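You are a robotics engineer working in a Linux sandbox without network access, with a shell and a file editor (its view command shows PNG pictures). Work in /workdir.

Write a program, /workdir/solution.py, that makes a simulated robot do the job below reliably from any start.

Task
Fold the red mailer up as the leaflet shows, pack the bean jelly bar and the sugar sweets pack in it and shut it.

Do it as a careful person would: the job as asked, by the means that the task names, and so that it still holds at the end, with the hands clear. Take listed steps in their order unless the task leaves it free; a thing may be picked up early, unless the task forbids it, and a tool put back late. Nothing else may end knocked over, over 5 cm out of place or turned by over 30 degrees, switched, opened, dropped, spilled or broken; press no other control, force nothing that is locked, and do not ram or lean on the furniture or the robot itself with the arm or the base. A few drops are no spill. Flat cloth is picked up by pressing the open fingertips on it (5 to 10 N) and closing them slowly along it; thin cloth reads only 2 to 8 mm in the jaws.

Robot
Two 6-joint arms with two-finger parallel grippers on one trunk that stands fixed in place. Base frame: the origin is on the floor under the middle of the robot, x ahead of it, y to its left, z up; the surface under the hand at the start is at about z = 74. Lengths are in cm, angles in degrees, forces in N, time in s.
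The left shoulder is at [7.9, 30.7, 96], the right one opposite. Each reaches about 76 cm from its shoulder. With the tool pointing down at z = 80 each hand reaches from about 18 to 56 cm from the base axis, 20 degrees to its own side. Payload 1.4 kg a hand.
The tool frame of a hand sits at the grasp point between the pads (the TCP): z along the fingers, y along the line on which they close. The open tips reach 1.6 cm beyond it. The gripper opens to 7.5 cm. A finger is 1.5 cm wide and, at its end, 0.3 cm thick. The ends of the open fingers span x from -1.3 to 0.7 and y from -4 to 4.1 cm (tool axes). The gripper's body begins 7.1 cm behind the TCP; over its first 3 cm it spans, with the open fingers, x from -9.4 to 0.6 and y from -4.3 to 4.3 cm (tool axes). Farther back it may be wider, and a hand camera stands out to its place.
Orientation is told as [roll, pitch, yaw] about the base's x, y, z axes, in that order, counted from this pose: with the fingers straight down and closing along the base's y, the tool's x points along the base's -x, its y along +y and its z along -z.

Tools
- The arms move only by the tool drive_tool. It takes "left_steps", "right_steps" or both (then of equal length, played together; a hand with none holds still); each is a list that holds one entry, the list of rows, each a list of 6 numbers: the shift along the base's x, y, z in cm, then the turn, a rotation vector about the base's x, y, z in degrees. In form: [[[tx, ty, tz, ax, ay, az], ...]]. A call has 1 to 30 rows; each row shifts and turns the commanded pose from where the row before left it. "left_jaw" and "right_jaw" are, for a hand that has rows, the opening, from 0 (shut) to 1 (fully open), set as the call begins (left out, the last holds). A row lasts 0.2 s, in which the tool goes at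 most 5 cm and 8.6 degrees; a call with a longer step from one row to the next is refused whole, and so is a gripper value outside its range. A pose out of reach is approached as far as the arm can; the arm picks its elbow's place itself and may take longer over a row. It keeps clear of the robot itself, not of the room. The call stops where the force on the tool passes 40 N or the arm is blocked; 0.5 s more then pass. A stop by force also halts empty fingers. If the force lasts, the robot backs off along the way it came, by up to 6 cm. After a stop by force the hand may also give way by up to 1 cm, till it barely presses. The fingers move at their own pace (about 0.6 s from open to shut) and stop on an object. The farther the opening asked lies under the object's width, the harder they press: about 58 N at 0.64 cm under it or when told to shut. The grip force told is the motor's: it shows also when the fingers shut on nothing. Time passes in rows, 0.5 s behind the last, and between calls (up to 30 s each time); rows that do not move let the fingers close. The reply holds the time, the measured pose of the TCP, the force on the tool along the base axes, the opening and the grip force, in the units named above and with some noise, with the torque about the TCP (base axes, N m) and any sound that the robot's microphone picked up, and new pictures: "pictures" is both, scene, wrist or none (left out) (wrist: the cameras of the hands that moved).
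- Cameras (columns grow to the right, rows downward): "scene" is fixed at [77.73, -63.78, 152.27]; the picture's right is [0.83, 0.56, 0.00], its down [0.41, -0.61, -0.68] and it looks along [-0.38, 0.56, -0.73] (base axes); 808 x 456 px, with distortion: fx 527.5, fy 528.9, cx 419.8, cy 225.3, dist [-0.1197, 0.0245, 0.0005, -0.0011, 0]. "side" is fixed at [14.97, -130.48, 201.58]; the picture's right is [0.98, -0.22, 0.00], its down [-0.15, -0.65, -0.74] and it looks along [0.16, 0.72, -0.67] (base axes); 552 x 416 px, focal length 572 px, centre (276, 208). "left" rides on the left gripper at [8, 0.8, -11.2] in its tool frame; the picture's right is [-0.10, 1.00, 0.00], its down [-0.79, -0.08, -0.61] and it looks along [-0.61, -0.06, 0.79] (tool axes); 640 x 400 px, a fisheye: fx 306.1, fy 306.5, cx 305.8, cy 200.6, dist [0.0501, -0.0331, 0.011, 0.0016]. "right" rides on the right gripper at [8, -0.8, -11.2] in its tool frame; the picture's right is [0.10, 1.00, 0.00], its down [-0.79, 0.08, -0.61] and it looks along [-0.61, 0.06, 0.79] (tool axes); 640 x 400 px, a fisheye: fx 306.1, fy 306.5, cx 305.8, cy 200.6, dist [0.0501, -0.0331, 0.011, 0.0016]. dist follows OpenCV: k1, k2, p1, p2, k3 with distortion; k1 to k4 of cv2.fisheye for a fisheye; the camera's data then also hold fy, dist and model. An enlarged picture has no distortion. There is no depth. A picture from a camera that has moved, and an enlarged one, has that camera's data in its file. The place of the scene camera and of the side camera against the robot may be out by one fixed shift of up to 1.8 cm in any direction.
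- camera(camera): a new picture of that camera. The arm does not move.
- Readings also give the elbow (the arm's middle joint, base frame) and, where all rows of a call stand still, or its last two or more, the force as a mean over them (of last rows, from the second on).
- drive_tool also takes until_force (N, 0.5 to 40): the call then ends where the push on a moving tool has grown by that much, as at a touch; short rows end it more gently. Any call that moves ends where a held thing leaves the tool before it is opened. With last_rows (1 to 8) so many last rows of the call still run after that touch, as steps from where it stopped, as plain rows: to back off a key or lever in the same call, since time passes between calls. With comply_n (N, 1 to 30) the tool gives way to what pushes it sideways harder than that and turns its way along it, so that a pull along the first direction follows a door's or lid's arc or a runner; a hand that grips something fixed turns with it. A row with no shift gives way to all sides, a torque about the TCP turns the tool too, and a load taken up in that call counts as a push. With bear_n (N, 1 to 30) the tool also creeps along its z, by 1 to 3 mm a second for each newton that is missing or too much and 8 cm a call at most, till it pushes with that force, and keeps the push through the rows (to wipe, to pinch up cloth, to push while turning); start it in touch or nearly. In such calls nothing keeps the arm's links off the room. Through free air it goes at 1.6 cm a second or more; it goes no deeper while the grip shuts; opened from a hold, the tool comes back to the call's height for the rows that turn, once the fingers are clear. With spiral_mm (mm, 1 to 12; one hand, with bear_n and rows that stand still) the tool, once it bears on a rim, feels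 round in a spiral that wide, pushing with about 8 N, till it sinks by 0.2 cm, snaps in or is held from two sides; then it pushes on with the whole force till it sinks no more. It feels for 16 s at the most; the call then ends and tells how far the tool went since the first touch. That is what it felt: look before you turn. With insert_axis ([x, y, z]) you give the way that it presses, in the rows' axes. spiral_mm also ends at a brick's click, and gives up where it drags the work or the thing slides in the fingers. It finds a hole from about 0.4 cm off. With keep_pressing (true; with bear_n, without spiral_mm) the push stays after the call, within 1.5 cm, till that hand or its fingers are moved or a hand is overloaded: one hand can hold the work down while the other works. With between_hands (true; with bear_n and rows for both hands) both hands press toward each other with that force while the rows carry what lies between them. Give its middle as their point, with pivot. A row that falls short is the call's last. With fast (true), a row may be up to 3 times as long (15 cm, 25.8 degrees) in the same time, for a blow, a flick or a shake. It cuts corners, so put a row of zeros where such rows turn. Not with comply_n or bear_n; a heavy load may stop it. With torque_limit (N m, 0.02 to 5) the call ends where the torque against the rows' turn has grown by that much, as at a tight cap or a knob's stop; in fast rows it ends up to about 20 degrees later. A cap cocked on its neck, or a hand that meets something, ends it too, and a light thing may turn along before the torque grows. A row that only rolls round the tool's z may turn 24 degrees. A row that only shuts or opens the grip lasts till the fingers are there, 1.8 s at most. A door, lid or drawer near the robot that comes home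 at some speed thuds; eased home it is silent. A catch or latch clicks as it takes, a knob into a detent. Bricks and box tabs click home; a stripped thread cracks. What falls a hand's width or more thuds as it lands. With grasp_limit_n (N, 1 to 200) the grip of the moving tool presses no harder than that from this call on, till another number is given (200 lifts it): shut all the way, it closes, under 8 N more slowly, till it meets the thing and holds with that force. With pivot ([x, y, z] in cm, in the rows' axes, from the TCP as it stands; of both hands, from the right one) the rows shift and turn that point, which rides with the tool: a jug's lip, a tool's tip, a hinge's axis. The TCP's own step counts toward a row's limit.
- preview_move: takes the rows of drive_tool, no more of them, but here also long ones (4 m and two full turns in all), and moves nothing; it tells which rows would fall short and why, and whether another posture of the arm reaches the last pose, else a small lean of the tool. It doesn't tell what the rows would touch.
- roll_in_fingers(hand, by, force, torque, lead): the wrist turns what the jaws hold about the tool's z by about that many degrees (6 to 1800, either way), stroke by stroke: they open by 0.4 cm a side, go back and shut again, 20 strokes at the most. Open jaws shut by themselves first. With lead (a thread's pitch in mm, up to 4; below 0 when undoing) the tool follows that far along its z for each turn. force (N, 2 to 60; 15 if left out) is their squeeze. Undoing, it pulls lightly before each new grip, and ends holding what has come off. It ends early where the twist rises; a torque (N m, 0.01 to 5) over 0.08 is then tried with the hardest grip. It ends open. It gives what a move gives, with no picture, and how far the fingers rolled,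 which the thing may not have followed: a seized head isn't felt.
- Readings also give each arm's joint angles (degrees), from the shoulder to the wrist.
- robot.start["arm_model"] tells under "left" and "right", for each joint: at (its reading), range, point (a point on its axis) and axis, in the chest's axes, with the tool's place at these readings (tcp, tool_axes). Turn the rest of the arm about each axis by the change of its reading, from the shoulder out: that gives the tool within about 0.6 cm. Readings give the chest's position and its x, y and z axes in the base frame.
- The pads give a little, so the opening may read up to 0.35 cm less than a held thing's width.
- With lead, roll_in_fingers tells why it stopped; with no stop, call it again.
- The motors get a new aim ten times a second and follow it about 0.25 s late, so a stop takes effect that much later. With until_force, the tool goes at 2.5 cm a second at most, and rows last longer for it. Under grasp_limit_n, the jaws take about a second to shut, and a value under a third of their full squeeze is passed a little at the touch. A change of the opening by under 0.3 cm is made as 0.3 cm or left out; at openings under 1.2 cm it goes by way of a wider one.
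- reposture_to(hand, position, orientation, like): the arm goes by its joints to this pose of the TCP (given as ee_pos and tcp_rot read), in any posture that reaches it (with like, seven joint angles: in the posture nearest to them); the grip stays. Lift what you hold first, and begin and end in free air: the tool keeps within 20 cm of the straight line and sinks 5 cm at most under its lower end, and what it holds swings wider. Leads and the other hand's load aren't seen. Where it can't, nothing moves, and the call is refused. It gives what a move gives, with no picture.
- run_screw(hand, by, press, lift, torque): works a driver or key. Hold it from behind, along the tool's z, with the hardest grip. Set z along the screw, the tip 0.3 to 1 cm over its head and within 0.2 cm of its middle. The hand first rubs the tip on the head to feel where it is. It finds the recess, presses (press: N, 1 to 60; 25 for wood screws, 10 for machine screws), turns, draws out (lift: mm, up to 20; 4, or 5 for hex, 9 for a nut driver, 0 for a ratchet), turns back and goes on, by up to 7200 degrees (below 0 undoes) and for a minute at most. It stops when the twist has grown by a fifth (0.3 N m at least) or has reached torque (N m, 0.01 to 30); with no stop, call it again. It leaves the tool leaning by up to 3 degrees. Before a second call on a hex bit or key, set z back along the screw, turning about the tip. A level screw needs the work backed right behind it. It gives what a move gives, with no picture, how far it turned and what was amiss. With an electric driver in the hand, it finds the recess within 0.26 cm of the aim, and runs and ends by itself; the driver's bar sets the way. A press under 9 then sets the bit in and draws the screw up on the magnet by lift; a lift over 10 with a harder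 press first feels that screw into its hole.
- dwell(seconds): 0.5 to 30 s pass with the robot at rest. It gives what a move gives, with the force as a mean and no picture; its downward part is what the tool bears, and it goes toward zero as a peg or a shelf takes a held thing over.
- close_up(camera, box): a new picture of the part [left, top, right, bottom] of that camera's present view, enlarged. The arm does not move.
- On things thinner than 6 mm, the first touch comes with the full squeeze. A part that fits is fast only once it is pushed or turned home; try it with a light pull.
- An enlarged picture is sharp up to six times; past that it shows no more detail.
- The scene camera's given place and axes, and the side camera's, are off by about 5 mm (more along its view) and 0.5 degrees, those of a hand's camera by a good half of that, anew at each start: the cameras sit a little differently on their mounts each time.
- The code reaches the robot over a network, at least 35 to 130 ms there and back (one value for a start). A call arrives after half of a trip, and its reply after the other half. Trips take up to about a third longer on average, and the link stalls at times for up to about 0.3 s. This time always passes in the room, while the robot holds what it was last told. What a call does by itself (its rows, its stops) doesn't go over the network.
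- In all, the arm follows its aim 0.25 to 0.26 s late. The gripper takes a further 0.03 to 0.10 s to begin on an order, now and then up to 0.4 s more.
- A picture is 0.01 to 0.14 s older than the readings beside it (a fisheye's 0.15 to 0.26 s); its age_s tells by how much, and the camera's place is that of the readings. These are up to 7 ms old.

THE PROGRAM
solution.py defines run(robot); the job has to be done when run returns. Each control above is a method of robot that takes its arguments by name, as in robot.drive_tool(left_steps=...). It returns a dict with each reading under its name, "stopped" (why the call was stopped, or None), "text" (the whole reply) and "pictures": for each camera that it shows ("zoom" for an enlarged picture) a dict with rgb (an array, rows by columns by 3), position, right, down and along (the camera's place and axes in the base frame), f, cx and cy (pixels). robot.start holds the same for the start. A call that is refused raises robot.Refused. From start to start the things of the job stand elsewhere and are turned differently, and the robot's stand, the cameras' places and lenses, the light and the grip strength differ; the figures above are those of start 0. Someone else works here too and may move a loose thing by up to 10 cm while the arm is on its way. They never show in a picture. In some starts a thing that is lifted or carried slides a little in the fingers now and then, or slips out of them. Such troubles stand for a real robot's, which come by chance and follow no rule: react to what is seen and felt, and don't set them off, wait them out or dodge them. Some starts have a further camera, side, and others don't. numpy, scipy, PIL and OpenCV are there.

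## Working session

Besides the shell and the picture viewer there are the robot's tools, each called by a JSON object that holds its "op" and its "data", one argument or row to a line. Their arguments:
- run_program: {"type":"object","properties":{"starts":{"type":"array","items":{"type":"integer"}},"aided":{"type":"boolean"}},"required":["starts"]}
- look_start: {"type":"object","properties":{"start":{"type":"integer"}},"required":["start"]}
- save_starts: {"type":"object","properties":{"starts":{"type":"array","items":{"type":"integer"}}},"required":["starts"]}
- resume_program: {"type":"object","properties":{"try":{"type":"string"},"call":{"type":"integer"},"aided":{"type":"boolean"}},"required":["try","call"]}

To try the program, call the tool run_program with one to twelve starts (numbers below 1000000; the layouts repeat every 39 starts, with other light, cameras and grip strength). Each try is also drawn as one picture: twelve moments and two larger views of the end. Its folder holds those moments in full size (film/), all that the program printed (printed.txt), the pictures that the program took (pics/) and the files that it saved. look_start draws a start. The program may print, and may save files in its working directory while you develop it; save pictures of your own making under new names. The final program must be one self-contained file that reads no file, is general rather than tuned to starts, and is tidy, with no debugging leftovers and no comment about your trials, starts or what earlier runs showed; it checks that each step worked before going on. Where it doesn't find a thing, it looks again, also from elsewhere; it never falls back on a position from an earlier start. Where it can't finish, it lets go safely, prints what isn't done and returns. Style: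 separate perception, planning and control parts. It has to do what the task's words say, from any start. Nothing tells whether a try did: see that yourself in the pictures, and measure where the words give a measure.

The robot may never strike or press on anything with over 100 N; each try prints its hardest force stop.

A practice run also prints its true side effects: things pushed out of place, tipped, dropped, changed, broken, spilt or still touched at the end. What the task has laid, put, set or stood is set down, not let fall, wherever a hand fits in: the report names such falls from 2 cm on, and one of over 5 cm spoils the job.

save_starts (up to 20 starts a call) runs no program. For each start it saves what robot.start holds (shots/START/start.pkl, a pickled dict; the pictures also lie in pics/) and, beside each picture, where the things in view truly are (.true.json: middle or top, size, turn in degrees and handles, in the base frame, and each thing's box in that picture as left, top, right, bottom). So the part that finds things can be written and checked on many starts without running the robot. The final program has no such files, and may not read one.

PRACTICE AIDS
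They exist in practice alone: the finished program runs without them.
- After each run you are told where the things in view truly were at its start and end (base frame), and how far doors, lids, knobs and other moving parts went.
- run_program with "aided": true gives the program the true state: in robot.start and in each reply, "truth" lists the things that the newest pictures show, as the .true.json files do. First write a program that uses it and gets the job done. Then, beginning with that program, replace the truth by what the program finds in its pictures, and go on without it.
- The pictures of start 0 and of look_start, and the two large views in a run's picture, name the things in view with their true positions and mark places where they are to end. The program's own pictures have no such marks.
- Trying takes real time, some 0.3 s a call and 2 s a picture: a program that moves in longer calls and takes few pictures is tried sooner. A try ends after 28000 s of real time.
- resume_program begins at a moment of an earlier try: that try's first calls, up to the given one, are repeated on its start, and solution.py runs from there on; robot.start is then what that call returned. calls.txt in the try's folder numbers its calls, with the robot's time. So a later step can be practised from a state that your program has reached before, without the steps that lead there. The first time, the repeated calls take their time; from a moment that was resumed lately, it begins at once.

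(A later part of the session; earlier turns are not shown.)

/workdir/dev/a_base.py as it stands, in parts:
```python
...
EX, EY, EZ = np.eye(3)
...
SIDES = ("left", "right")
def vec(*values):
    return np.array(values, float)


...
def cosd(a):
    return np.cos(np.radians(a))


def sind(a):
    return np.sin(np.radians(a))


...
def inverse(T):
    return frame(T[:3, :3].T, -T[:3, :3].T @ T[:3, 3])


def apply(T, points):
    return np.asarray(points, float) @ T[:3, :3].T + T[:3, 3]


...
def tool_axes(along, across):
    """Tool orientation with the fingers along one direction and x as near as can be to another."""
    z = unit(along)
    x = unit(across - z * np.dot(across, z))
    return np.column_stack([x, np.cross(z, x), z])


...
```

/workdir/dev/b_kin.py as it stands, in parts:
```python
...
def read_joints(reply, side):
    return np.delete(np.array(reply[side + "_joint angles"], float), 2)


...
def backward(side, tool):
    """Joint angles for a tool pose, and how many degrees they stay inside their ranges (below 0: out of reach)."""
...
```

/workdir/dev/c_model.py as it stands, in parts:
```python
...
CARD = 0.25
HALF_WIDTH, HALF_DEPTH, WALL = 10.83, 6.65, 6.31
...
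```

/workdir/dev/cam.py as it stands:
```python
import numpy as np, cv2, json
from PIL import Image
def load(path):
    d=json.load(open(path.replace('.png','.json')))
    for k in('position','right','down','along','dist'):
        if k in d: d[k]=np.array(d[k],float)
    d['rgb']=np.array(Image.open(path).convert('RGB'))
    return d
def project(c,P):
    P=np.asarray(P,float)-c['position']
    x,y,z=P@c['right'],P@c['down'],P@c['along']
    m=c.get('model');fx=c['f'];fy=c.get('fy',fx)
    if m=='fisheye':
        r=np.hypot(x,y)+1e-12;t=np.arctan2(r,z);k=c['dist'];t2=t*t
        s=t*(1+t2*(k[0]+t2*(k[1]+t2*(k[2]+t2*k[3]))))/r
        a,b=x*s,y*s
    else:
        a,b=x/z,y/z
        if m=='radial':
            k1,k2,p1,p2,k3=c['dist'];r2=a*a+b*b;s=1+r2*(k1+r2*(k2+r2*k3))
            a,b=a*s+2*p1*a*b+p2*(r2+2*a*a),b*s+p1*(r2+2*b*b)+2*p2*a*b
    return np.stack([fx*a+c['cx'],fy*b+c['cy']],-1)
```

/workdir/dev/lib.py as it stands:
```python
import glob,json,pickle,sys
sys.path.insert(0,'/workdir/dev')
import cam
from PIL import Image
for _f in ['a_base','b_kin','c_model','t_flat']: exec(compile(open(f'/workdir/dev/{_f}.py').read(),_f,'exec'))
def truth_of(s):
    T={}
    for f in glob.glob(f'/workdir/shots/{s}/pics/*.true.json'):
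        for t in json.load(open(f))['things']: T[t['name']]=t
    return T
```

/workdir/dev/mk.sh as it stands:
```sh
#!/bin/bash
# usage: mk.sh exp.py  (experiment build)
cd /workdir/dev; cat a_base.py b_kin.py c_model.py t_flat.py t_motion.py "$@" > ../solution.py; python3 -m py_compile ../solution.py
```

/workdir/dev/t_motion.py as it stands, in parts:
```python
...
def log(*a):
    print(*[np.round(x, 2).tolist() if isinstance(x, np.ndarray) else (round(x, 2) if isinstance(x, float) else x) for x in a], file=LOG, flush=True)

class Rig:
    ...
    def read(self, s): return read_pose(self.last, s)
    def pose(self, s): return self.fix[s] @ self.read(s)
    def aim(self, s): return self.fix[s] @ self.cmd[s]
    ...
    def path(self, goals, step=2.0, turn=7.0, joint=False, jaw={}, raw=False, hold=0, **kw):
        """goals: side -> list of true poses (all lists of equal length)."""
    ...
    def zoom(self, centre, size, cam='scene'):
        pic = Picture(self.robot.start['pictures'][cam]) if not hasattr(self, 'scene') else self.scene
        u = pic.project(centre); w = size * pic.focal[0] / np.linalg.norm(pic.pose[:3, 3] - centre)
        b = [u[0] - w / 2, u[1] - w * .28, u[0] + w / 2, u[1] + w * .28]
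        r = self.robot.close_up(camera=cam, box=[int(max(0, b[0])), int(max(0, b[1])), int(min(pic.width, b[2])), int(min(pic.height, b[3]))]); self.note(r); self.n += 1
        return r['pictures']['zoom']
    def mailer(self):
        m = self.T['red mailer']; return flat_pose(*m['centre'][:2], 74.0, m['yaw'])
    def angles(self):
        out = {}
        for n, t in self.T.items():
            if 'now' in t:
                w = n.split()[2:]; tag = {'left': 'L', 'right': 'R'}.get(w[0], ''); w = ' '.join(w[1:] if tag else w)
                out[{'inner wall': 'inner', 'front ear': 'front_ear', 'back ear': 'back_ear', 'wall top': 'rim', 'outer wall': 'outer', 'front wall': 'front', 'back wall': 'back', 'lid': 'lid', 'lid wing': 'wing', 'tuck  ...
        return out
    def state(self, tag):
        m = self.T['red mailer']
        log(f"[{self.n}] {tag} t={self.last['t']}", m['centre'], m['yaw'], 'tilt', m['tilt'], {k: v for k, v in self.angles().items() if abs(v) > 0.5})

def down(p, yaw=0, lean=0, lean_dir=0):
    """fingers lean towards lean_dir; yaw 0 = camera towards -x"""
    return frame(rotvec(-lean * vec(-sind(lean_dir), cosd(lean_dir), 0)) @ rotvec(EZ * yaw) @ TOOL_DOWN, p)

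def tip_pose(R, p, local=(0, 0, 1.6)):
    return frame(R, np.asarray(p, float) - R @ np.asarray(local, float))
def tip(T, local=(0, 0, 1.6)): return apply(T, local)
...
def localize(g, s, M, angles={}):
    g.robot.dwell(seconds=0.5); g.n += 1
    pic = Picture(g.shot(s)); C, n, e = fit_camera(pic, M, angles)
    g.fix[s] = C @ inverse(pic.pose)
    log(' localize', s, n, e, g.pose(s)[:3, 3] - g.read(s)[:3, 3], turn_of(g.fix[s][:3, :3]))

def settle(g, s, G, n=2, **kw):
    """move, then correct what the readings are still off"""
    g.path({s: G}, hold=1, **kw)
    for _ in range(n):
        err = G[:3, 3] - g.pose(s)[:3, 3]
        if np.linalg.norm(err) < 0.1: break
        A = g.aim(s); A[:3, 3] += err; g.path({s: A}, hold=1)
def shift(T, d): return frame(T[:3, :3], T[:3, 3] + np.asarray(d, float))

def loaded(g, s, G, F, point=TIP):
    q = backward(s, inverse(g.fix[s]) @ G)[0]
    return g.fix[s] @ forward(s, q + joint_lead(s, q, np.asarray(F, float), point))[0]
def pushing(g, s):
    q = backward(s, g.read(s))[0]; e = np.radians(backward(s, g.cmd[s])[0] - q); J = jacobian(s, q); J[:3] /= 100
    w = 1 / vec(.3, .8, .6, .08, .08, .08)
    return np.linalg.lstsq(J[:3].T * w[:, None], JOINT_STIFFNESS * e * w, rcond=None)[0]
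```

View /workdir/tmp/a.png

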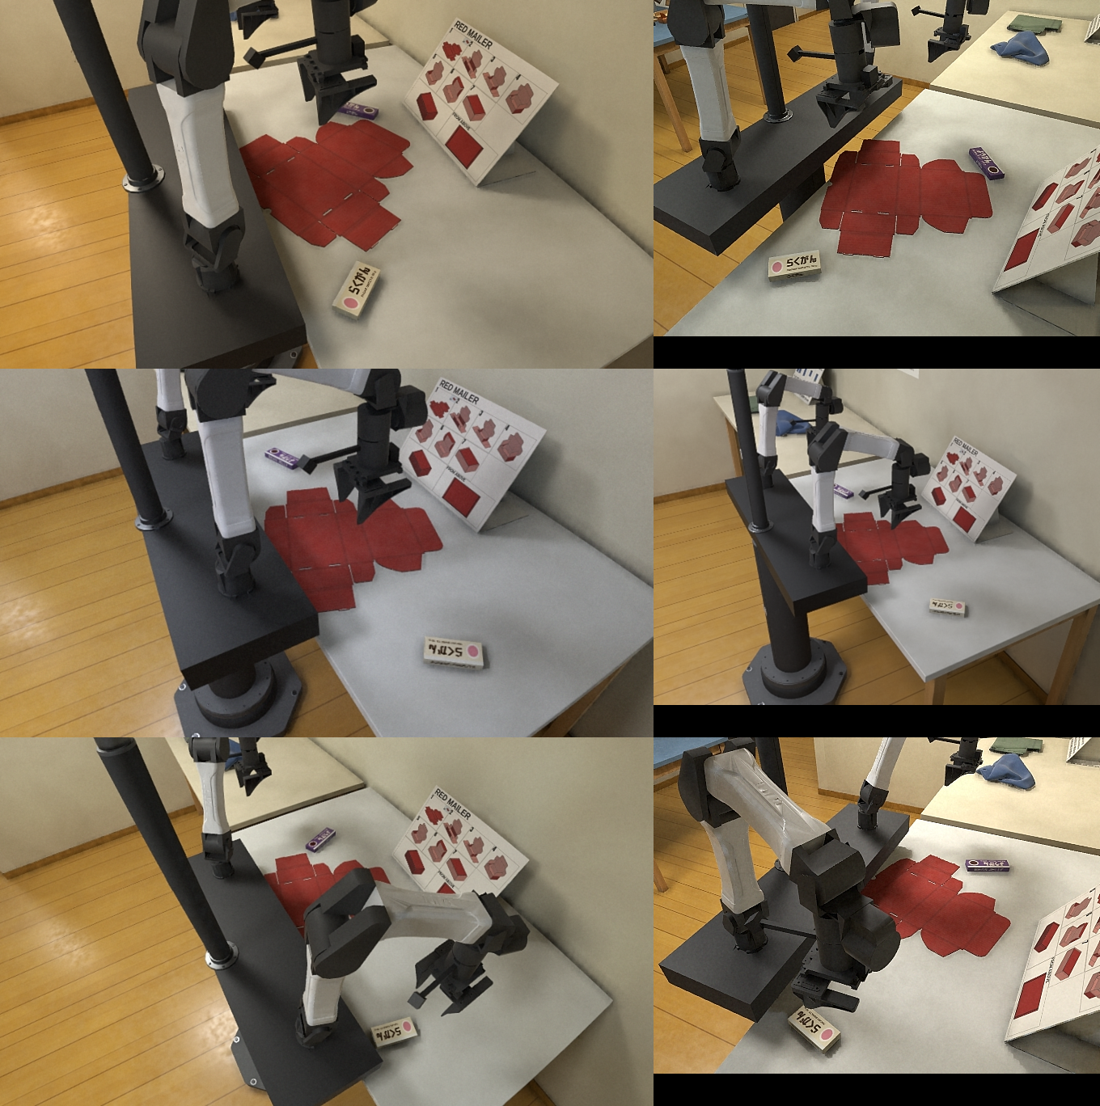

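```bash
cd /workdir/dev; cat > e9.py <<'E'
def run(robot):
    g = Rig(robot); M = g.mailer(); X, Y = M[:3, 0], M[:3, 1]; Mi = inverse(M)
    RL = down(0, -20, 25, -70)[:3, :3]
    H = tip_pose(RL, apply(M, [-1, 0, CARD]))
    g.path({'left': shift(H, [0, 0, 7]), 'right': down(apply(M, [28, 0, 16]))}, joint=True, step=4, jaw={'left': 0, 'right': 0})
    localize(g, 'left', M)
    settle(g, 'left', shift(H, [0, 0, 0.6]))
    g.path({'left': [H, loaded(g, 'left', H, -18 * EZ)]}, step=.7, hold=3)
    s = 'right'
    def at(x, z, lean=0): return tip_pose(tool_axes(-cosd(lean) * EZ - sind(lean) * X, -Y), apply(M, [x + .3, 0, z]))
    def arc(a, r, lean=0): return at(HALF_WIDTH + r * cosd(a), r * sind(a), lean)
    def rep(tag):
        g.zoom(apply(M, [14, 0, 5]), 40); g.state(tag); log('      ', apply(Mi, tip(g.pose(s))), pushing(g, s) @ M[:3, :3])
    g.path({s: at(25.2, 6)}, joint=True, step=4)
    localize(g, s, M)
    settle(g, s, at(24.9, 0.8))
    g.path({s: [at(24.9, -1.2), at(23.6, -1.2), at(22.1, -1.0)]}, step=.4, hold=2); rep('push')
    g.path({s: [at(22.1, 1.8)]}, step=.4, hold=2); rep('lift')
    g.path({s: [arc(a, 11.4) for a in (15, 20, 25)]}, step=.4, hold=2); rep('25')
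    g.path({s: [arc(a, 11.4) for a in (30, 35, 40, 45)]}, step=.4, hold=2); rep('45')
    g.path({s: [at(22, 7), at(26, 4)]}, step=1, hold=2); rep('free')
    robot.dwell(seconds=10); rep('later')
    if g.angles()['outerR'] + g.angles()['rimR'] < 8: return
    g.path({s: [at(26, 1, 45), at(24, .5, 55), at(20, .7, 55), at(17, 1.5, 55)]}, step=1, hold=2); rep('under')
    for a in (60, 90, 115):
        g.path({s: [arc(b, 5, 55) for b in range(30, a + 1, 5)]}, step=.7, hold=2); rep(f'to {a}')
        if a == 90: robot.dwell(seconds=10); rep('held')
        g.path({s: [arc(b, 5, 55) for b in range(a, 20, -10)] + [at(18, 1, 55)]}, step=1, hold=2); rep('free')
    robot.dwell(seconds=30); rep('later')
E
./mk.sh e9.py
```

```text
(no output)
```

{"op": "run_program", "data": {
  "starts": [11],
  "aided": true
}}

```text
start 11: the program ran to its end; ended at 42 s after 24 calls; force stops 0; side effects: gift is still touched; picture: runs/014_start11/film.png
truly, at the start (base frame, cm): red mailer middle [38.6, -7.7, 74.1], turned -93.0 degrees; bean jelly bar middle [48.5, 24.5, 74.9], turned -112.0 degrees; red mailer inside top [39.0, -7.7, 74.3], turned -93.0 degrees; sugar sweets pack middle [49.5, -49.6, 74.9], turned -12.0 degrees; red mailer right front ear middle [28.3, -20.7, 74.1], turned to -0.0 degrees (shut 90.0, open 0.0); red mailer left front ear middle [29.6, 6.2, 74.1], turned to -0.0 degrees (shut 90.0, open 0.0); red mailer right wall top middle [37.7, -25.2, 74.1], turned to 0.0 degrees (shut 90.0, open 0.0); red mailer left wall top middle [39.4, 9.7, 74.1], turned to 0.0 degrees (shut 90.0, open 0.0); red mailer left outer wall middle [39.3, 6.3, 74.1], turned to 0.0 degrees (shut 90.0, open 0.0); red mailer right outer wall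 middle [37.9, -21.7, 74.1], turned to 0.0 degrees (shut 90.0, open 0.0); red mailer right inner wall middle [37.6, -28.6, 74.1], turned to 0.0 degrees (shut 90.0, open 0.0); red mailer left inner wall middle [39.6, 13.2, 74.1], turned to 0.0 degrees (shut 90.0, open 0.0); red mailer front wall middle [28.8, -7.3, 74.1], turned to 0.0 degrees (shut 90.0, open 0.0); red mailer left back ear middle [48.9, 5.3, 74.1], turned to 0.0 degrees (shut 90.0, open 0.0); red mailer right back ear middle [47.6, -21.7, 74.1], turned to 0.0 degrees (shut 90.0, open 0.0); red mailer back wall middle [48.4, -8.2, 74.1], turned to -0.0 degrees (shut 90.0, open 0.0)
truly, at the end (base frame, cm): red mailer middle [38.6, -7.7, 74.1], turned -93.0 degrees; bean jelly bar middle [48.5, 24.5, 74.9], turned -112.0 degrees; red mailer inside top [39.0, -7.7, 74.3], turned -93.0 degrees; sugar sweets pack middle [49.5, -49.6, 74.9], turned -12.0 degrees; red mailer right inner wall middle [37.6, -28.6, 74.9], turned to -0.8 degrees (shut 90.0, open 0.0); red mailer front wall middle [28.8, -7.2, 74.2], turned to 0.0 degrees (shut 90.0, open 0.0); red mailer back wall middle [48.4, -8.2, 74.1], turned to -0.0 degrees (shut 90.0, open 0.0); red mailer right wall top middle [37.7, -25.1, 74.7], turned to -1.2 degrees (shut 90.0, open 0.0); red mailer left outer wall middle [39.3, 6.3, 74.1], turned to 0.0 degrees (shut 90.0, open 0.0); red mailer right outer wall middle [37.9, -21.7, 74.4], turned to 5.2 degrees (shut 90.0, open 0.0); red mailer left front ear middle [29.6, 6.2, 74.2], turned to 0.0 degrees (shut 90.0, open 0.0); red mailer left back ear middle [48.9, 5.3, 74.2], turned to 0.0 degrees (shut 90.0, open 0.0); red mailer left wall top middle [39.4, 9.8, 74.2], turned to -0.0 degrees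 (shut 90.0, open 0.0); red mailer right front ear middle [28.3, -20.7, 74.2], turned to 0.0 degrees (shut 90.0, open 0.0); red mailer right back ear middle [47.6, -21.6, 74.2], turned to 0.0 degrees (shut 90.0, open 0.0); red mailer left inner wall middle [39.6, 13.2, 74.2], turned to -0.0 degrees (shut 90.0, open 0.0)
truly, parts that move: red mailer right front ear turns from 90 (shut) to 0 (open) degrees: -0 at the start, -0 to -0 on the way, 0 at the end; red mailer left front ear turns from 90 (shut) to 0 (open) degrees: -0 at the start, -0 to -0 on the way, 0 at the end; red mailer right wall top turns from 90 (shut) to 0 (open) degrees: 0 at the start, -1.2 to 13.7 on the way, -1.2 at the end; red mailer left wall top turns from 90 (shut) to 0 (open) degrees: 0 at the start, 0 to 0 on the way, -0 at the end; red mailer left outer wall turns from 90 (shut) to 0 (open) degrees: 0 at the start, 0 to 0 on the way, 0 at the end; red mailer right outer wall turns from 90 (shut) to 0 (open) degrees: 0 at the start, 0 to 25 on the way, 5.2 at the end; red mailer right inner wall turns from 90 (shut) to 0 (open) degrees: 0 at the start, -0.8 to 12.7 on the way, -0.8 at the end; red mailer left inner wall turns from 90 (shut) to 0 (open) degrees: 0 at the start, 0 to 0 on the way, -0 at the end
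```

```bash
cd /workdir; cat $(ls -d runs/* | tail -1)/log.txt | cut -c1-200
```

```text
 localize left 148 0.38 [0.28, 0.84, -0.6] [0.78, 1.21, 1.38]
 localize right 129 0.47 [-0.06, 0.15, -0.19] [-1.52, -5.22, 1.98]
[14] push t=19.5 [38.6, -7.7, 74.1] -93.0 tilt 0 {}
       [24.05, 0.26, -0.2] [-3.6, -0.39, -4.33]
[16] lift t=22.0 [38.6, -7.7, 74.1] -93.0 tilt 0 {'rimR': 2.5, 'outerR': 4.3, 'innerR': 2.2}
       [23.71, 0.02, 1.35] [-2.88, 0.25, 1.8]
[18] 25 t=24.9 [38.6, -7.7, 74.1] -93.0 tilt 0 {'rimR': 9.1, 'outerR': 11.6, 'innerR': 8.3}
       [22.84, -0.27, 4.37] [-2.96, 0.6, 1.91]
[20] 45 t=28.4 [38.6, -7.7, 74.1] -93.0 tilt 0 {'rimR': 13.7, 'outerR': 25.0, 'innerR': 12.7}
       [20.87, -0.61, 7.77] [-3.47, 0.96, 0.72]
[22] free t=31.3 [38.6, -7.7, 74.1] -93.0 tilt 0 {'rimR': -1.2, 'outerR': 5.2, 'innerR': -0.8}
       [26.28, 0.22, 4.53] [-0.06, -0.39, -3.3]
[23] later t=31.3 [38.6, -7.7, 74.1] -93.0 tilt 0 {'rimR': -1.2, 'outerR': 5.2, 'innerR': -0.8}
       [26.28, 0.22, 4.53] [-0.06, -0.39, -3.3]
```

```bash
cd /workdir/dev; python3 - <<'E'
s=open('e9.py').read()
i=s.index("    g.path({s: [arc(a, 11.4) for a in (30")
s=s[:i]+'''    g.path({s: [arc(a, 11.4) for a in range(30, 76, 5)]}, step=.5, hold=2); rep('75')
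    g.path({s: [arc(a, 12.4) for a in range(75, 30, -10)] + [at(26, 6)]}, step=1, hold=2); rep('free')
    g.path({s: [at(28, 2, 50), at(21, 1.0, 55), at(17, 1.5, 55)]}, step=1, hold=2); rep('under')
    for a in (70, 95, 120):
        g.path({s: [arc(b, 5, 55) for b in range(30, a + 1, 5)]}, step=.7, hold=2); rep(f'to {a}')
        if a == 95: robot.dwell(seconds=15); rep('held')
        g.path({s: [arc(b, 5, 55) for b in range(a, 20, -10)] + [at(17, 1.5, 55)]}, step=1, hold=2); rep('free')
    robot.dwell(seconds=30); rep('later')
    robot.dwell(seconds=30); rep('later')
'''
s=s.replace("[-1, 0, CARD]","[-5, 0, CARD]")
open('e9.py','w').write(s)
E
./mk.sh e9.py
```

```text
(no output)
```

{"op": "run_program", "data": {
  "starts": [11],
  "aided": true
}}

```text
start 11: the program ran to its end; ended at 140 s after 42 calls; force stops 0; side effects: gift is still touched; picture: runs/015_start11/film.png
truly, at the start (base frame, cm): red mailer middle [38.6, -7.7, 74.1], turned -93.0 degrees; bean jelly bar middle [48.5, 24.5, 74.9], turned -112.0 degrees; red mailer inside top [39.0, -7.7, 74.3], turned -93.0 degrees; sugar sweets pack middle [49.5, -49.6, 74.9], turned -12.0 degrees; red mailer right front ear middle [28.3, -20.7, 74.1], turned to -0.0 degrees (shut 90.0, open 0.0); red mailer left front ear middle [29.6, 6.2, 74.1], turned to -0.0 degrees (shut 90.0, open 0.0); red mailer right wall top middle [37.7, -25.2, 74.1], turned to 0.0 degrees (shut 90.0, open 0.0); red mailer left wall top middle [39.4, 9.7, 74.1], turned to 0.0 degrees (shut 90.0, open 0.0); red mailer left outer wall middle [39.3, 6.3, 74.1], turned to 0.0 degrees (shut 90.0, open 0.0); red mailer right outer wall middle [37.9, -21.7, 74.1], turned to 0.0 degrees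 (shut 90.0, open 0.0); red mailer right inner wall middle [37.6, -28.6, 74.1], turned to 0.0 degrees (shut 90.0, open 0.0); red mailer left inner wall middle [39.6, 13.2, 74.1], turned to 0.0 degrees (shut 90.0, open 0.0); red mailer front wall middle [28.8, -7.3, 74.1], turned to 0.0 degrees (shut 90.0, open 0.0); red mailer left back ear middle [48.9, 5.3, 74.1], turned to 0.0 degrees (shut 90.0, open 0.0); red mailer right back ear middle [47.6, -21.7, 74.1], turned to 0.0 degrees (shut 90.0, open 0.0); red mailer back wall middle [48.4, -8.2, 74.1], turned to -0.0 degrees (shut 90.0, open 0.0)
truly, at the end (base frame, cm): red mailer middle [39.0, -4.1, 74.1], turned -91.0 degrees; bean jelly bar middle [48.9, 26.0, 74.9], turned -114.0 degrees; red mailer inside top [39.4, -4.1, 74.3], turned -91.0 degrees; sugar sweets pack middle [49.5, -49.6, 74.9], turned -12.0 degrees; red mailer right inner wall middle [38.5, -25.0, 74.2], turned to 0.1 degrees (shut 90.0, open 0.0); red mailer right wall top middle [38.6, -21.6, 74.2], turned to -0.1 degrees (shut 90.0, open 0.0); red mailer right outer wall middle [38.7, -18.1, 74.2], turned to 0.0 degrees (shut 90.0, open 0.0); red mailer left outer wall middle [39.4, 9.9, 74.2], turned to 0.1 degrees (shut 90.0, open 0.0); red mailer front wall middle [29.2, -3.8, 74.2], turned to 0.0 degrees (shut 90.0, open 0.0); red mailer back wall middle [48.8, -4.3, 74.1], turned to 0.0 degrees (shut 90.0, open 0.0); red mailer right front ear middle [29.0, -17.3, 74.2], turned to 0.0 degrees (shut 90.0, open 0.0); red mailer left wall top middle [39.5, 13.4, 74.2], turned to 0.2 degrees (shut 90.0, open 0.0); red mailer left front ear middle [29.7, 9.7, 74.2], turned to 0.0 degrees (shut 90.0, open 0.0); red mailer left back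 ear middle [49.0, 9.2, 74.2], turned to 0.0 degrees (shut 90.0, open 0.0); red mailer right back ear middle [48.3, -17.8, 74.2], turned to 0.0 degrees (shut 90.0, open 0.0); red mailer left inner wall middle [39.6, 16.8, 74.2], turned to 0.1 degrees (shut 90.0, open 0.0)
truly, parts that move: red mailer right front ear turns from 90 (shut) to 0 (open) degrees: -0 at the start, -0 to 0.1 on the way, 0 at the end; red mailer left front ear turns from 90 (shut) to 0 (open) degrees: -0 at the start, -0 to -0 on the way, 0 at the end; red mailer right wall top turns from 90 (shut) to 0 (open) degrees: 0 at the start, -0.1 to 2.2 on the way, -0.1 at the end; red mailer left wall top turns from 90 (shut) to 0 (open) degrees: 0 at the start, 0 to 0.2 on the way, 0.2 at the end; red mailer left outer wall turns from 90 (shut) to 0 (open) degrees: 0 at the start, 0 to 0.2 on the way, 0.1 at the end; red mailer right outer wall turns from 90 (shut) to 0 (open) degrees: 0 at the start, 0 to 3.7 on the way, 0 at the end; red mailer right inner wall turns from 90 (shut) to 0 (open) degrees: 0 at the start, 0 to 2 on the way, 0.1 at the end; red mailer left inner wall turns from 90 (shut) to 0 (open) degrees: 0 at the start, 0 to 0.2 on the way, 0.1 at the end
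```

```bash
cd /workdir; cat $(ls -d runs/* | tail -1)/log.txt | cut -c1-200
```

```text
 localize left 166 0.39 [0.31, 0.74, -0.22] [0.96, 1.27, 1.49]
 localize right 138 0.47 [0.02, 0.09, -0.13] [-0.74, -4.52, 2.16]
[14] push t=19.1 [38.6, -7.7, 74.1] -93.0 tilt 0 {}
       [24.4, 0.39, -0.12] [-4.36, -0.47, -4.77]
[16] lift t=21.6 [38.6, -7.7, 74.1] -93.0 tilt 0 {'rimR': 2.2, 'outerR': 3.7, 'innerR': 2.0}
       [23.73, 0.12, 1.25] [-3.07, 0.07, 2.73]
[18] 25 t=24.5 [38.6, -7.7, 74.1] -93.0 tilt 0 {}
       [21.76, -0.22, 4.23] [-0.58, 0.5, 2.91]
[20] 75 t=29.6 [38.6, -7.7, 74.1] -93.0 tilt 0 {}
       [14.47, 0.15, 10.89] [-0.75, -0.28, 0.32]
[22] free t=34.5 [38.6, -7.7, 74.1] -93.0 tilt 0 {}
       [26.05, 0.18, 6.44] [0.48, -0.35, -2.54]
[24] under t=39.8 [38.9, -5.6, 74.1] -93.0 tilt 0 {}
       [20.99, 1.95, 0.96] [-15.34, -0.5, -6.37]
[26] to 70 t=43.2 [39.0, -4.0, 74.1] -92.0 tilt 0 {}
       [13.09, 0.0, 4.32] [-1.22, 0.48, -0.24]
[28] free t=45.9 [39.0, -4.0, 74.1] -92.0 tilt 0 {}
       [17.08, 0.16, 1.97] [0.89, -0.13, -0.11]
[30] to 95 t=50.2 [39.0, -4.0, 74.1] -92.0 tilt 0 {}
       [10.91, 0.04, 4.56] [-0.93, 0.48, 0.07]
[31] held t=50.2 [39.0, -4.0, 74.1] -92.0 tilt 0 {}
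       [10.91, 0.04, 4.56] [-0.93, 0.48, 0.07]
[33] free t=69.0 [39.0, -4.0, 74.1] -92.0 tilt 0 {}
       [17.09, 0.21, 1.84] [0.95, -0.22, -0.0]
[35] to 120 t=74.3 [39.0, -4.0, 74.1] -92.0 tilt 0 {}
       [8.86, 0.06, 4.13] [-1.2, 0.56, -0.05]
[37] free t=78.0 [39.0, -4.0, 74.1] -92.0 tilt 0 {}
       [17.06, 0.19, 1.86] [1.16, -0.31, 0.18]
[38] later t=78.0 [39.0, -4.1, 74.1] -91.0 tilt 0 {}
       [17.06, 0.19, 1.86] [1.16, -0.31, 0.18]
[39] later t=78.0 [39.0, -4.1, 74.1] -91.0 tilt 0 {}
       [17.06, 0.19, 1.86] [1.16, -0.31, 0.18]
```

```bash
cd /workdir/dev; cat > e10.py <<'E'
def run(robot):
    g = Rig(robot); M = g.mailer(); X, Y = M[:3, 0], M[:3, 1]; Mi = inverse(M)
    RL = down(0, -20, 25, -70)[:3, :3]
    H = tip_pose(RL, apply(M, [-1, 0, CARD]))
    g.path({'left': shift(H, [0, 0, 7]), 'right': down(apply(M, [28, 0, 16]))}, joint=True, step=4, jaw={'left': 0, 'right': 0})
    localize(g, 'left', M)
    settle(g, 'left', shift(H, [0, 0, 0.6]))
    g.path({'left': [H, loaded(g, 'left', H, -22 * EZ)]}, step=.7, hold=3)
    s = 'right'
    for kind, lean in (('outer', 0), ('outer', 10), ('pad', 6), ('pad', 14), ('edge', 0), ('edge', -8), ('edges', 0)):
        M = g.mailer(); X, Y = M[:3, 0], M[:3, 1]; Mi = inverse(M)
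        z = -cosd(lean) * EZ - sind(lean) * X
        R = tool_axes(z, -Y if kind in ('outer', 'pad') else -X)
        sy = np.sign(R[:, 1] @ X)
        loc = {'outer': vec(0, -.3 * sy, 1.6), 'pad': vec(0, 3.75 * sy, 1.6), 'edge': vec(.6, 0, 1.6), 'edges': vec(.6, 0, 1.6)}[kind]
        def at(x, z): return tip_pose(R, apply(M, [x, 0, z]), loc)
        if kind == 'edge' and lean == 0: g.path({s: shift(g.aim(s), 3 * X + 4 * EZ)})
        g.path({s: at(26, 7)}, joint=True, step=4, jaw={s: 1 if kind in ('pad', 'edges') else 0})
        localize(g, s, M)
        for N, step in ((4.5, .5), (6.5, .5), (6.5, 1.5)):
            g.path({s: at(25.5, 2)})
            settle(g, s, at(25, 0.5), n=1)
            def L(x, z, n, f): return loaded(g, s, at(x, z), -n * X + f * EZ, loc)
            g.path({s: [L(25, 0, 0, -6), L(23.9, 0, 2, -6), L(23.9, 0, N + 1.5, -5)]}, step=.5, hold=1)
            p0 = apply(Mi, tip(g.pose(s), loc)); f0 = pushing(g, s) @ M[:3, :3]
            g.path({s: [L(23.9, 0, N, 1), L(23.8, 1.5, N, 2), L(23.4, 3, N, 2), L(22.9, 4.4, N, 2)]}, step=step, hold=2)
            g.zoom(apply(M, [14, 0, 5]), 40); a = g.angles()
            log(kind, lean, N, step, p0[::2], f0[::2], apply(Mi, tip(g.pose(s), loc))[::2], [a[k] for k in ('outerR', 'rimR', 'innerR')], g.T['red mailer']['centre'][:2])
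            g.path({s: [at(25.5, 3.5)]}, step=1)
            if a['outerR'] + a['rimR'] > 36:
                g.path({s: [at(25.5, 9), at(21, 9), at(21, 0.3), at(22, 3)]}, step=1.5)
E
./mk.sh e10.py
```

```text
(no output)
```

{"op": "run_program", "data": {
  "starts": [11],
  "aided": true
}}

```text
start 11: the program ran to its end; ended at 288 s after 180 calls; force stops 0; side effects: gift is still touched; picture: runs/016_start11/film.png
truly, at the start (base frame, cm): red mailer middle [38.6, -7.7, 74.1], turned -93.0 degrees; bean jelly bar middle [48.5, 24.5, 74.9], turned -112.0 degrees; red mailer inside top [39.0, -7.7, 74.3], turned -93.0 degrees; sugar sweets pack middle [49.5, -49.6, 74.9], turned -12.0 degrees; red mailer right front ear middle [28.3, -20.7, 74.1], turned to -0.0 degrees (shut 90.0, open 0.0); red mailer left front ear middle [29.6, 6.2, 74.1], turned to -0.0 degrees (shut 90.0, open 0.0); red mailer right wall top middle [37.7, -25.2, 74.1], turned to 0.0 degrees (shut 90.0, open 0.0); red mailer left wall top middle [39.4, 9.7, 74.1], turned to 0.0 degrees (shut 90.0, open 0.0); red mailer left outer wall middle [39.3, 6.3, 74.1], turned to 0.0 degrees (shut 90.0, open 0.0); red mailer right outer wall middle [37.9, -21.7, 74.1], turned to 0.0 degrees (shut 90.0, open 0.0); red mailer right inner wall middle [37.6, -28.6, 74.1], turned to 0.0 degrees (shut 90.0, open 0.0); red mailer left inner wall middle [39.6, 13.2, 74.1], turned to 0.0 degrees (shut 90.0, open 0.0); red mailer front wall middle [28.8, -7.3, 74.1], turned to 0.0 degrees (shut 90.0, open 0.0); red mailer left back ear middle [48.9, 5.3, 74.1], turned to 0.0 degrees (shut 90.0, open 0.0); red mailer right back ear middle [47.6, -21.7, 74.1], turned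 to 0.0 degrees (shut 90.0, open 0.0); red mailer back wall middle [48.4, -8.2, 74.1], turned to -0.0 degrees (shut 90.0, open 0.0)
truly, at the end (base frame, cm): red mailer middle [38.6, -7.5, 74.1], turned -93.0 degrees; bean jelly bar middle [48.5, 24.5, 74.9], turned -112.0 degrees; red mailer inside top [39.0, -7.5, 74.3], turned -93.0 degrees; sugar sweets pack middle [49.5, -49.6, 74.9], turned -12.0 degrees; red mailer right inner wall middle [37.6, -28.2, 75.2], turned to 0.2 degrees (shut 90.0, open 0.0); red mailer right wall top middle [37.7, -24.9, 74.3], turned to 16.0 degrees (shut 90.0, open 0.0); red mailer front wall middle [28.8, -7.0, 74.2], turned to 0.0 degrees (shut 90.0, open 0.0); red mailer right outer wall middle [37.9, -21.5, 74.2], turned to 0.1 degrees (shut 90.0, open 0.0); red mailer back wall middle [48.4, -8.0, 74.1], turned to -0.0 degrees (shut 90.0, open 0.0); red mailer left outer wall middle [39.3, 6.5, 74.2], turned to 0.0 degrees (shut 90.0, open 0.0); red mailer right front ear middle [28.3, -20.5, 74.2], turned to 0.0 degrees (shut 90.0, open 0.0); red mailer right back ear middle [47.6, -21.4, 74.2], turned to 0.0 degrees (shut 90.0, open 0.0); red mailer left front ear middle [29.6, 6.4, 74.2], turned to 0.0 degrees (shut 90.0, open 0.0); red mailer left back ear middle [48.9, 5.5, 74.2], turned to 0.0 degrees (shut 90.0, open 0.0); red mailer left wall top middle [39.4, 10.0, 74.2], turned to -0.0 degrees (shut 90.0, open 0.0); red mailer left inner wall middle [39.6, 13.4, 74.2], turned to -0.0 degrees (shut 90.0, open 0.0)
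truly, parts that move: red mailer right front ear turns from 90 (shut) to 0 (open) degrees: -0 at the start, -0 to -0 on the way, 0 at the end; red mailer left front ear turns from 90 (shut) to 0 (open) degrees: -0 at the start, -0 to -0 on the way, 0 at the end; red mailer right wall top turns from 90 (shut) to 0 (open) degrees: 0 at the start, -0.7 to 37 on the way, 16 at the end; red mailer left wall top turns from 90 (shut) to 0 (open) degrees: 0 at the start, 0 to 0 on the way, -0 at the end; red mailer left outer wall turns from 90 (shut) to 0 (open) degrees: 0 at the start, 0 to 0 on the way, 0 at the end; red mailer right outer wall turns from 90 (shut) to 0 (open) degrees: 0 at the start, 0 to 11.8 on the way, 0.1 at the end; red mailer right inner wall turns from 90 (shut) to 0 (open) degrees: 0 at the start, -0.8 to 14.7 on the way, 0.2 at the end; red mailer left inner wall turns from 90 (shut) to 0 (open) degrees: 0 at the start, 0 to 0 on the way, -0 at the end
```

```bash
cd /workdir; cat $(ls -d runs/* | tail -1)/log.txt | cut -c1-200
```

```text
 localize left 148 0.38 [0.32, 0.87, -0.62] [0.76, 1.2, 1.44]
 localize right 143 0.44 [0.08, -0.05, -0.16] [-0.65, -4.34, 2.1]
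outer 0 4.5 0.5 [23.52, -0.17] [-5.51, -3.61] [22.65, 4.3] [10.4, 9.9, 9.2] [38.6, -7.7]
outer 0 6.5 0.5 [23.48, -0.15] [-7.49, -3.47] [22.39, 4.54] [9.5, 12.4, 11.7] [38.6, -7.7]
outer 0 6.5 1.5 [23.47, -0.15] [-7.5, -3.41] [22.49, 4.41] [9.1, 12.1, 11.4] [38.6, -7.7]
 localize right 147 0.65 [0.01, 0.02, -0.23] [-1.78, -4.73, 2.41]
outer 10 4.5 0.5 [23.39, -0.01] [-5.05, -3.73] [22.42, 4.36] [11.3, 9.3, 8.6] [38.6, -7.6]
outer 10 6.5 0.5 [23.3, 0.01] [-6.93, -4.12] [20.15, 4.69] [0.0, -0.1, 0.1] [38.6, -7.6]
outer 10 6.5 1.5 [23.3, 0.01] [-6.92, -3.59] [20.1, 4.71] [0.1, -0.2, -0.0] [38.6, -7.6]
 localize right 148 0.58 [0.07, 0.16, -0.36] [-1.06, -4.94, 2.2]
pad 6 4.5 0.5 [23.52, -0.28] [-6.23, -2.61] [22.63, 4.34] [11.5, 9.5, 8.8] [38.6, -7.6]
pad 6 6.5 0.5 [23.45, -0.27] [-8.36, -3.54] [22.44, 4.47] [10.2, 11.7, 11.0] [38.6, -7.6]
pad 6 6.5 1.5 [23.45, -0.29] [-8.2, -2.34] [22.46, 4.44] [10.1, 11.7, 11.0] [38.6, -7.6]
 localize right 175 0.54 [-0.01, 0.2, -0.37] [-1.54, -5.26, 2.37]
pad 14 4.5 0.5 [23.36, -0.13] [-5.65, -2.05] [22.44, 4.34] [11.8, 9.4, 8.7] [38.6, -7.6]
pad 14 6.5 0.5 [23.33, -0.1] [-7.92, -2.77] [22.28, 4.44] [9.2, 12.0, 11.3] [38.6, -7.6]
pad 14 6.5 1.5 [23.28, -0.15] [-7.71, -2.21] [22.29, 4.46] [9.8, 11.4, 10.7] [38.6, -7.5]
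 localize right 37 0.4 [0.15, -0.27, -0.28] [-1.86, -3.45, 2.8]
edge 0 4.5 0.5 [24.1, -0.51] [-6.19, -1.7] [20.96, 4.66] [0.3, 1.0, 0.9] [38.6, -7.5]
edge 0 6.5 0.5 [24.06, -0.57] [-8.32, -2.37] [22.4, 4.6] [8.2, 19.4, 14.7] [38.6, -7.5]
edge 0 6.5 1.5 [24.04, -0.52] [-8.27, -2.2] [22.17, 4.59] [7.7, 23.1, 14.3] [38.6, -7.5]
 localize right 34 0.57 [0.01, -0.6, -0.8] [0.22, -4.38, 2.58]
edge -8 4.5 0.5 [24.25, -0.58] [-6.8, -2.19] [22.76, 4.3] [8.9, 21.5, 11.7] [38.6, -7.5]
edge -8 6.5 0.5 [24.19, -0.54] [-8.84, -2.44] [20.17, 4.8] [-0.0, 8.3, 1.2] [38.6, -7.5]
edge -8 6.5 1.5 [24.19, -0.62] [-8.85, -1.87] [21.89, 4.48] [5.8, 33.7, 14.4] [38.6, -7.5]
 localize right 28 0.54 [0.29, -0.44, -0.87] [-0.6, -2.91, 2.55]
edges 0 4.5 0.5 [24.15, -0.67] [-6.42, -2.45] [22.05, 4.48] [10.5, 29.2, 9.6] [38.6, -7.5]
edges 0 6.5 0.5 [24.08, -0.71] [-8.44, -2.76] [21.45, 4.65] [8.6, 35.1, 12.4] [38.6, -7.5]
edges 0 6.5 1.5 [24.06, -0.7] [-8.5, -3.41] [21.35, 4.42] [8.2, 37.0, 11.9] [38.6, -7.5]
```

```bash
cd /workdir; cat tmp/cal2.py | head -70; python3 - <<'E'
import pickle
d=pickle.load(open('/workdir/runs/005_start12/data.pkl','rb'))
print(type(d),len(d)); 
x=d[0]; print(type(x), [type(v) for v in (x.values() if isinstance(x,dict) else x)])
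E
sed -n '/^def run/,$p' runs/005_start12/solution.py | cut -c1-200
```

```text
exec(open('dev/lib.py').read())
from scipy.optimize import least_squares
np.set_printoptions(suppress=True,linewidth=200)
def gravity(s,q):
    # rough gravity torques by numeric derivative of potential energy
    def U(q):
        T,P=forward(s,q); return 1.2*(P[0,2]+P[1,2])/2+1.0*(P[1,2]+P[2,2])/2+0.45*P[2,2]+0.4*P[3,2]+0.6*apply(T,[-4,0,-11])[2]
    return np.array([(U(q+e)-U(q-e))/2*57.3*0.0981 for e in np.eye(6)])
for run,M in(('runs/005_start12',flat_pose(43.72,-1.0,74,-86.5)),('runs/005_start8',flat_pose(41.25,-12.3,74,-102.3))):
    O=pickle.load(open(run+'/obs.pkl','rb'))
    for s in SIDES:
      G=[gravity(s,o[0]) for o in O[s]]
      for name,sig in dict(joint=[5]*6+[.3]*3+[.25]*3+[.01,.01,.3,.05,.05,.02]+[1e-4]*12,
                      jointloose=[5]*6+[3]*3+[2]*3+[.01,.01,.3,.05,.05,.02]+[1e-4]*12,
                      world=[5]*6+[.3]*3+[.25]*3+[1,1,1,2,2,2]+[1e-4]*12,
                      grav=[5]*6+[.3]*3+[.25]*3+[.01,.01,.3,.05,.05,.02]+[.5]*6+[1e-4]*6,
                      all=[5]*6+[.3]*3+[.25]*3+[.01,.01,1,2,2,2]+[.5]*6+[.3]*6).items():
        def res(x,full=False):
            out=[]
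            for (q,mount,C,n,e,qc),g in zip(O[s],G):
                T=forward(s,q+x[:6]-x[18:24]*g+x[24:30]*np.tanh((qc-q)/.2))[0]@frame(rotvec(x[6:9]),x[9:12])
                T=frame(rotvec(x[12:15]),x[15:18])@frame(None,-M[:3,3])@T; T[:3,3]+=M[:3,3]
                Tm=C@inverse(mount)
                out.append(np.r_[(T[:3,3]-Tm[:3,3]),turn_of(T[:3,:3]@Tm[:3,:3].T)])
            out=np.array(out)
            if full: return out
            return np.r_[(out/[.07,.07,.07,.2,.2,.2]).ravel(),x/sig]
        f=least_squares(res,np.zeros(30),x_scale=np.array(sig));print(run[-7:],s,name,'rms',np.sqrt((res(f.x,True)**2).mean(0)).round(2))
        if name in('all','world'): print('     ',*[f.x[i:i+6].round(2) for i in range(0,30,6)])
<class 'tuple'> 2
<class 'list'> [<class 'tuple'>, <class 'tuple'>, <class 'tuple'>, <class 'tuple'>, <class 'tuple'>, <class 'tuple'>, <class 'tuple'>, <class 'tuple'>, <class 'tuple'>, <class 'tuple'>, <class 'tuple'>, <class 'tuple'>, <class 'tuple'>, <class 'tuple'>, <class 'tuple'>, <class 'tuple'>, <class 'tuple'>, <class 'tuple'>, <class 'tuple'>, <class 'tuple'>, <class 'tuple'>, <class 'tuple'>, <class 'tuple'>, <class 'tuple'>, <class 'tuple'>, <class 'tuple'>, <class 'tuple'>, <class 'tuple'>, <class 'tuple'>, <class 'tuple'>, <class 'tuple'>, <class 'tuple'>, <class 'tuple'>, <class 'tuple'>, <class 'tuple'>, <class 'tuple'>, <class 'tuple'>, <class 'tuple'>, <class 'tuple'>, <class 'tuple'>, <class 'tuple'>, <class 'tuple'>, <class 'tuple'>, <class 'tuple'>]
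def run(robot):
    g = Rig(robot); M = g.mailer(); rng = np.random.default_rng(1); data = []
    park = {s: down(vec(25, 45 * MIRROR[s], 98)) for s in SIDES}
    g.path(park, step=4, joint=True)
    for s in SIDES:
        for i in range(22):
            while True:
                p = apply(M, [rng.uniform(-14, 14), rng.uniform(-10, 8), rng.uniform(7, 16)])
                az = heading(p - ARM_ROOT[s])
                G = down(p, az + rng.uniform(-100, 100), rng.uniform(0, 50), az + rng.uniform(-90, 90))
                cam = apply(G, [8, 0, -11.2])
                if backward(s, G)[1] > 6 and cam[2] > 86 and p[1] * MIRROR[s] > -10: break
            up = g.cmd[s].copy(); up[2, 3] += 4; G2 = G.copy(); G2[2, 3] += 4
            r = g.path({s: [G2, G] if backward(s, G2)[1] > 0 else [G]}, step=4, joint=True, hold=2, pictures='wrist', jaw={s: [1, 0, .5][i % 3]})
            data.append((s, {k: v for k, v in r.items() if k != 'text'}, g.cmd[s]))
            log(s, i, g.read(s)[:3, 3] - G[:3, 3], turn_of(g.read(s)[:3, :3] @ G[:3, :3].T), g.force(s))
        up = g.cmd[s].copy(); up[2, 3] += 5
        g.path({s: [park[s]]}, step=4, joint=True)
    pickle.dump((data, robot.start), open('data.pkl', 'wb'))
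```

```bash
cd /workdir; cat > tmp/fr.py <<'E'
exec(open('dev/lib.py').read())
np.set_printoptions(suppress=True,linewidth=200,precision=2)
for run in ('runs/005_start12','runs/005_start8'):
    data,start=pickle.load(open(run+'/data.pkl','rb'))
    for s in SIDES:
        E=[];D=[];Q=[];prev=None
        for side,r,cmd in data:
            if side!=s: continue
            q=read_joints(r,s);qc=backward(s,cmd)[0];G2=cmd.copy();G2[2,3]+=4;q2,sl=backward(s,G2)
            if sl>0 and prev is not None:
                d=qc-q2
                E.append(qc-q);D.append(d);Q.append(q)
            prev=q
        E=np.array(E);D=np.array(D)
        print(run,s)
        for j in range(6):
            m=np.abs(D[:,j])>1.0
            if m.sum()>3: print('  j',j,'n',m.sum(),'pos',E[m&(D[:,j]>0),j].mean().round(2) if (m&(D[:,j]>0)).any() else None,E[m&(D[:,j]>0),j].std().round(2) if (m&(D[:,j]>0)).any() else None,'neg',E[m&(D[:,j]<0),j].mean().round(2) if (m&(D[:,j]<0)).any() else None,E[m&(D[:,j]<0),j].std().round(2) if (m&(D[:,j]<0)).any() else None)
            else: print('  j',j,np.sort(E[:,j])[[0,3,len(E)//2,-4,-1]])
E
python3 tmp/fr.py 2>/dev/null
```

```text
runs/005_start12 left
  j 0 [-0.27 -0.15  0.01  0.17  0.31]
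  j 1 n 19 pos 0.67 0.18 neg -1.31 0.35
  j 2 n 21 pos 0.3 0.43 neg None None
  j 3 n 21 pos None None neg -0.31 0.41
  j 4 [-0.82 -0.43  0.09  0.4   0.53]
  j 5 [-0.44 -0.26 -0.01  0.33  0.55]
runs/005_start12 right
  j 0 [-0.4  -0.09  0.11  0.18  0.23]
  j 1 n 17 pos 0.59 0.27 neg -1.06 0.0
  j 2 n 21 pos 0.51 0.46 neg None None
  j 3 n 21 pos None None neg -0.44 0.35
  j 4 [-0.63 -0.37 -0.1   0.32  0.52]
  j 5 [-0.68 -0.27  0.19  0.43  0.79]
runs/005_start8 left
  j 0 [-0.37 -0.22 -0.15  0.07  0.19]
  j 1 n 12 pos 0.84 0.2 neg -1.51 0.0
  j 2 n 21 pos 0.12 0.4 neg None None
  j 3 n 21 pos None None neg -0.22 0.32
  j 4 [-0.84 -0.52 -0.14  0.3   0.65]
  j 5 [-0.59 -0.39 -0.03  0.22  0.38]
runs/005_start8 right
  j 0 [-0.3  -0.17  0.    0.28  0.31]
  j 1 n 20 pos 0.62 0.19 neg None None
  j 2 n 21 pos 0.25 0.26 neg None None
  j 3 n 21 pos None None neg -0.26 0.24
  j 4 [-0.63 -0.49  0.19  0.57  0.73]
  j 5 [-0.5  -0.3   0.07  0.3   0.48]
```

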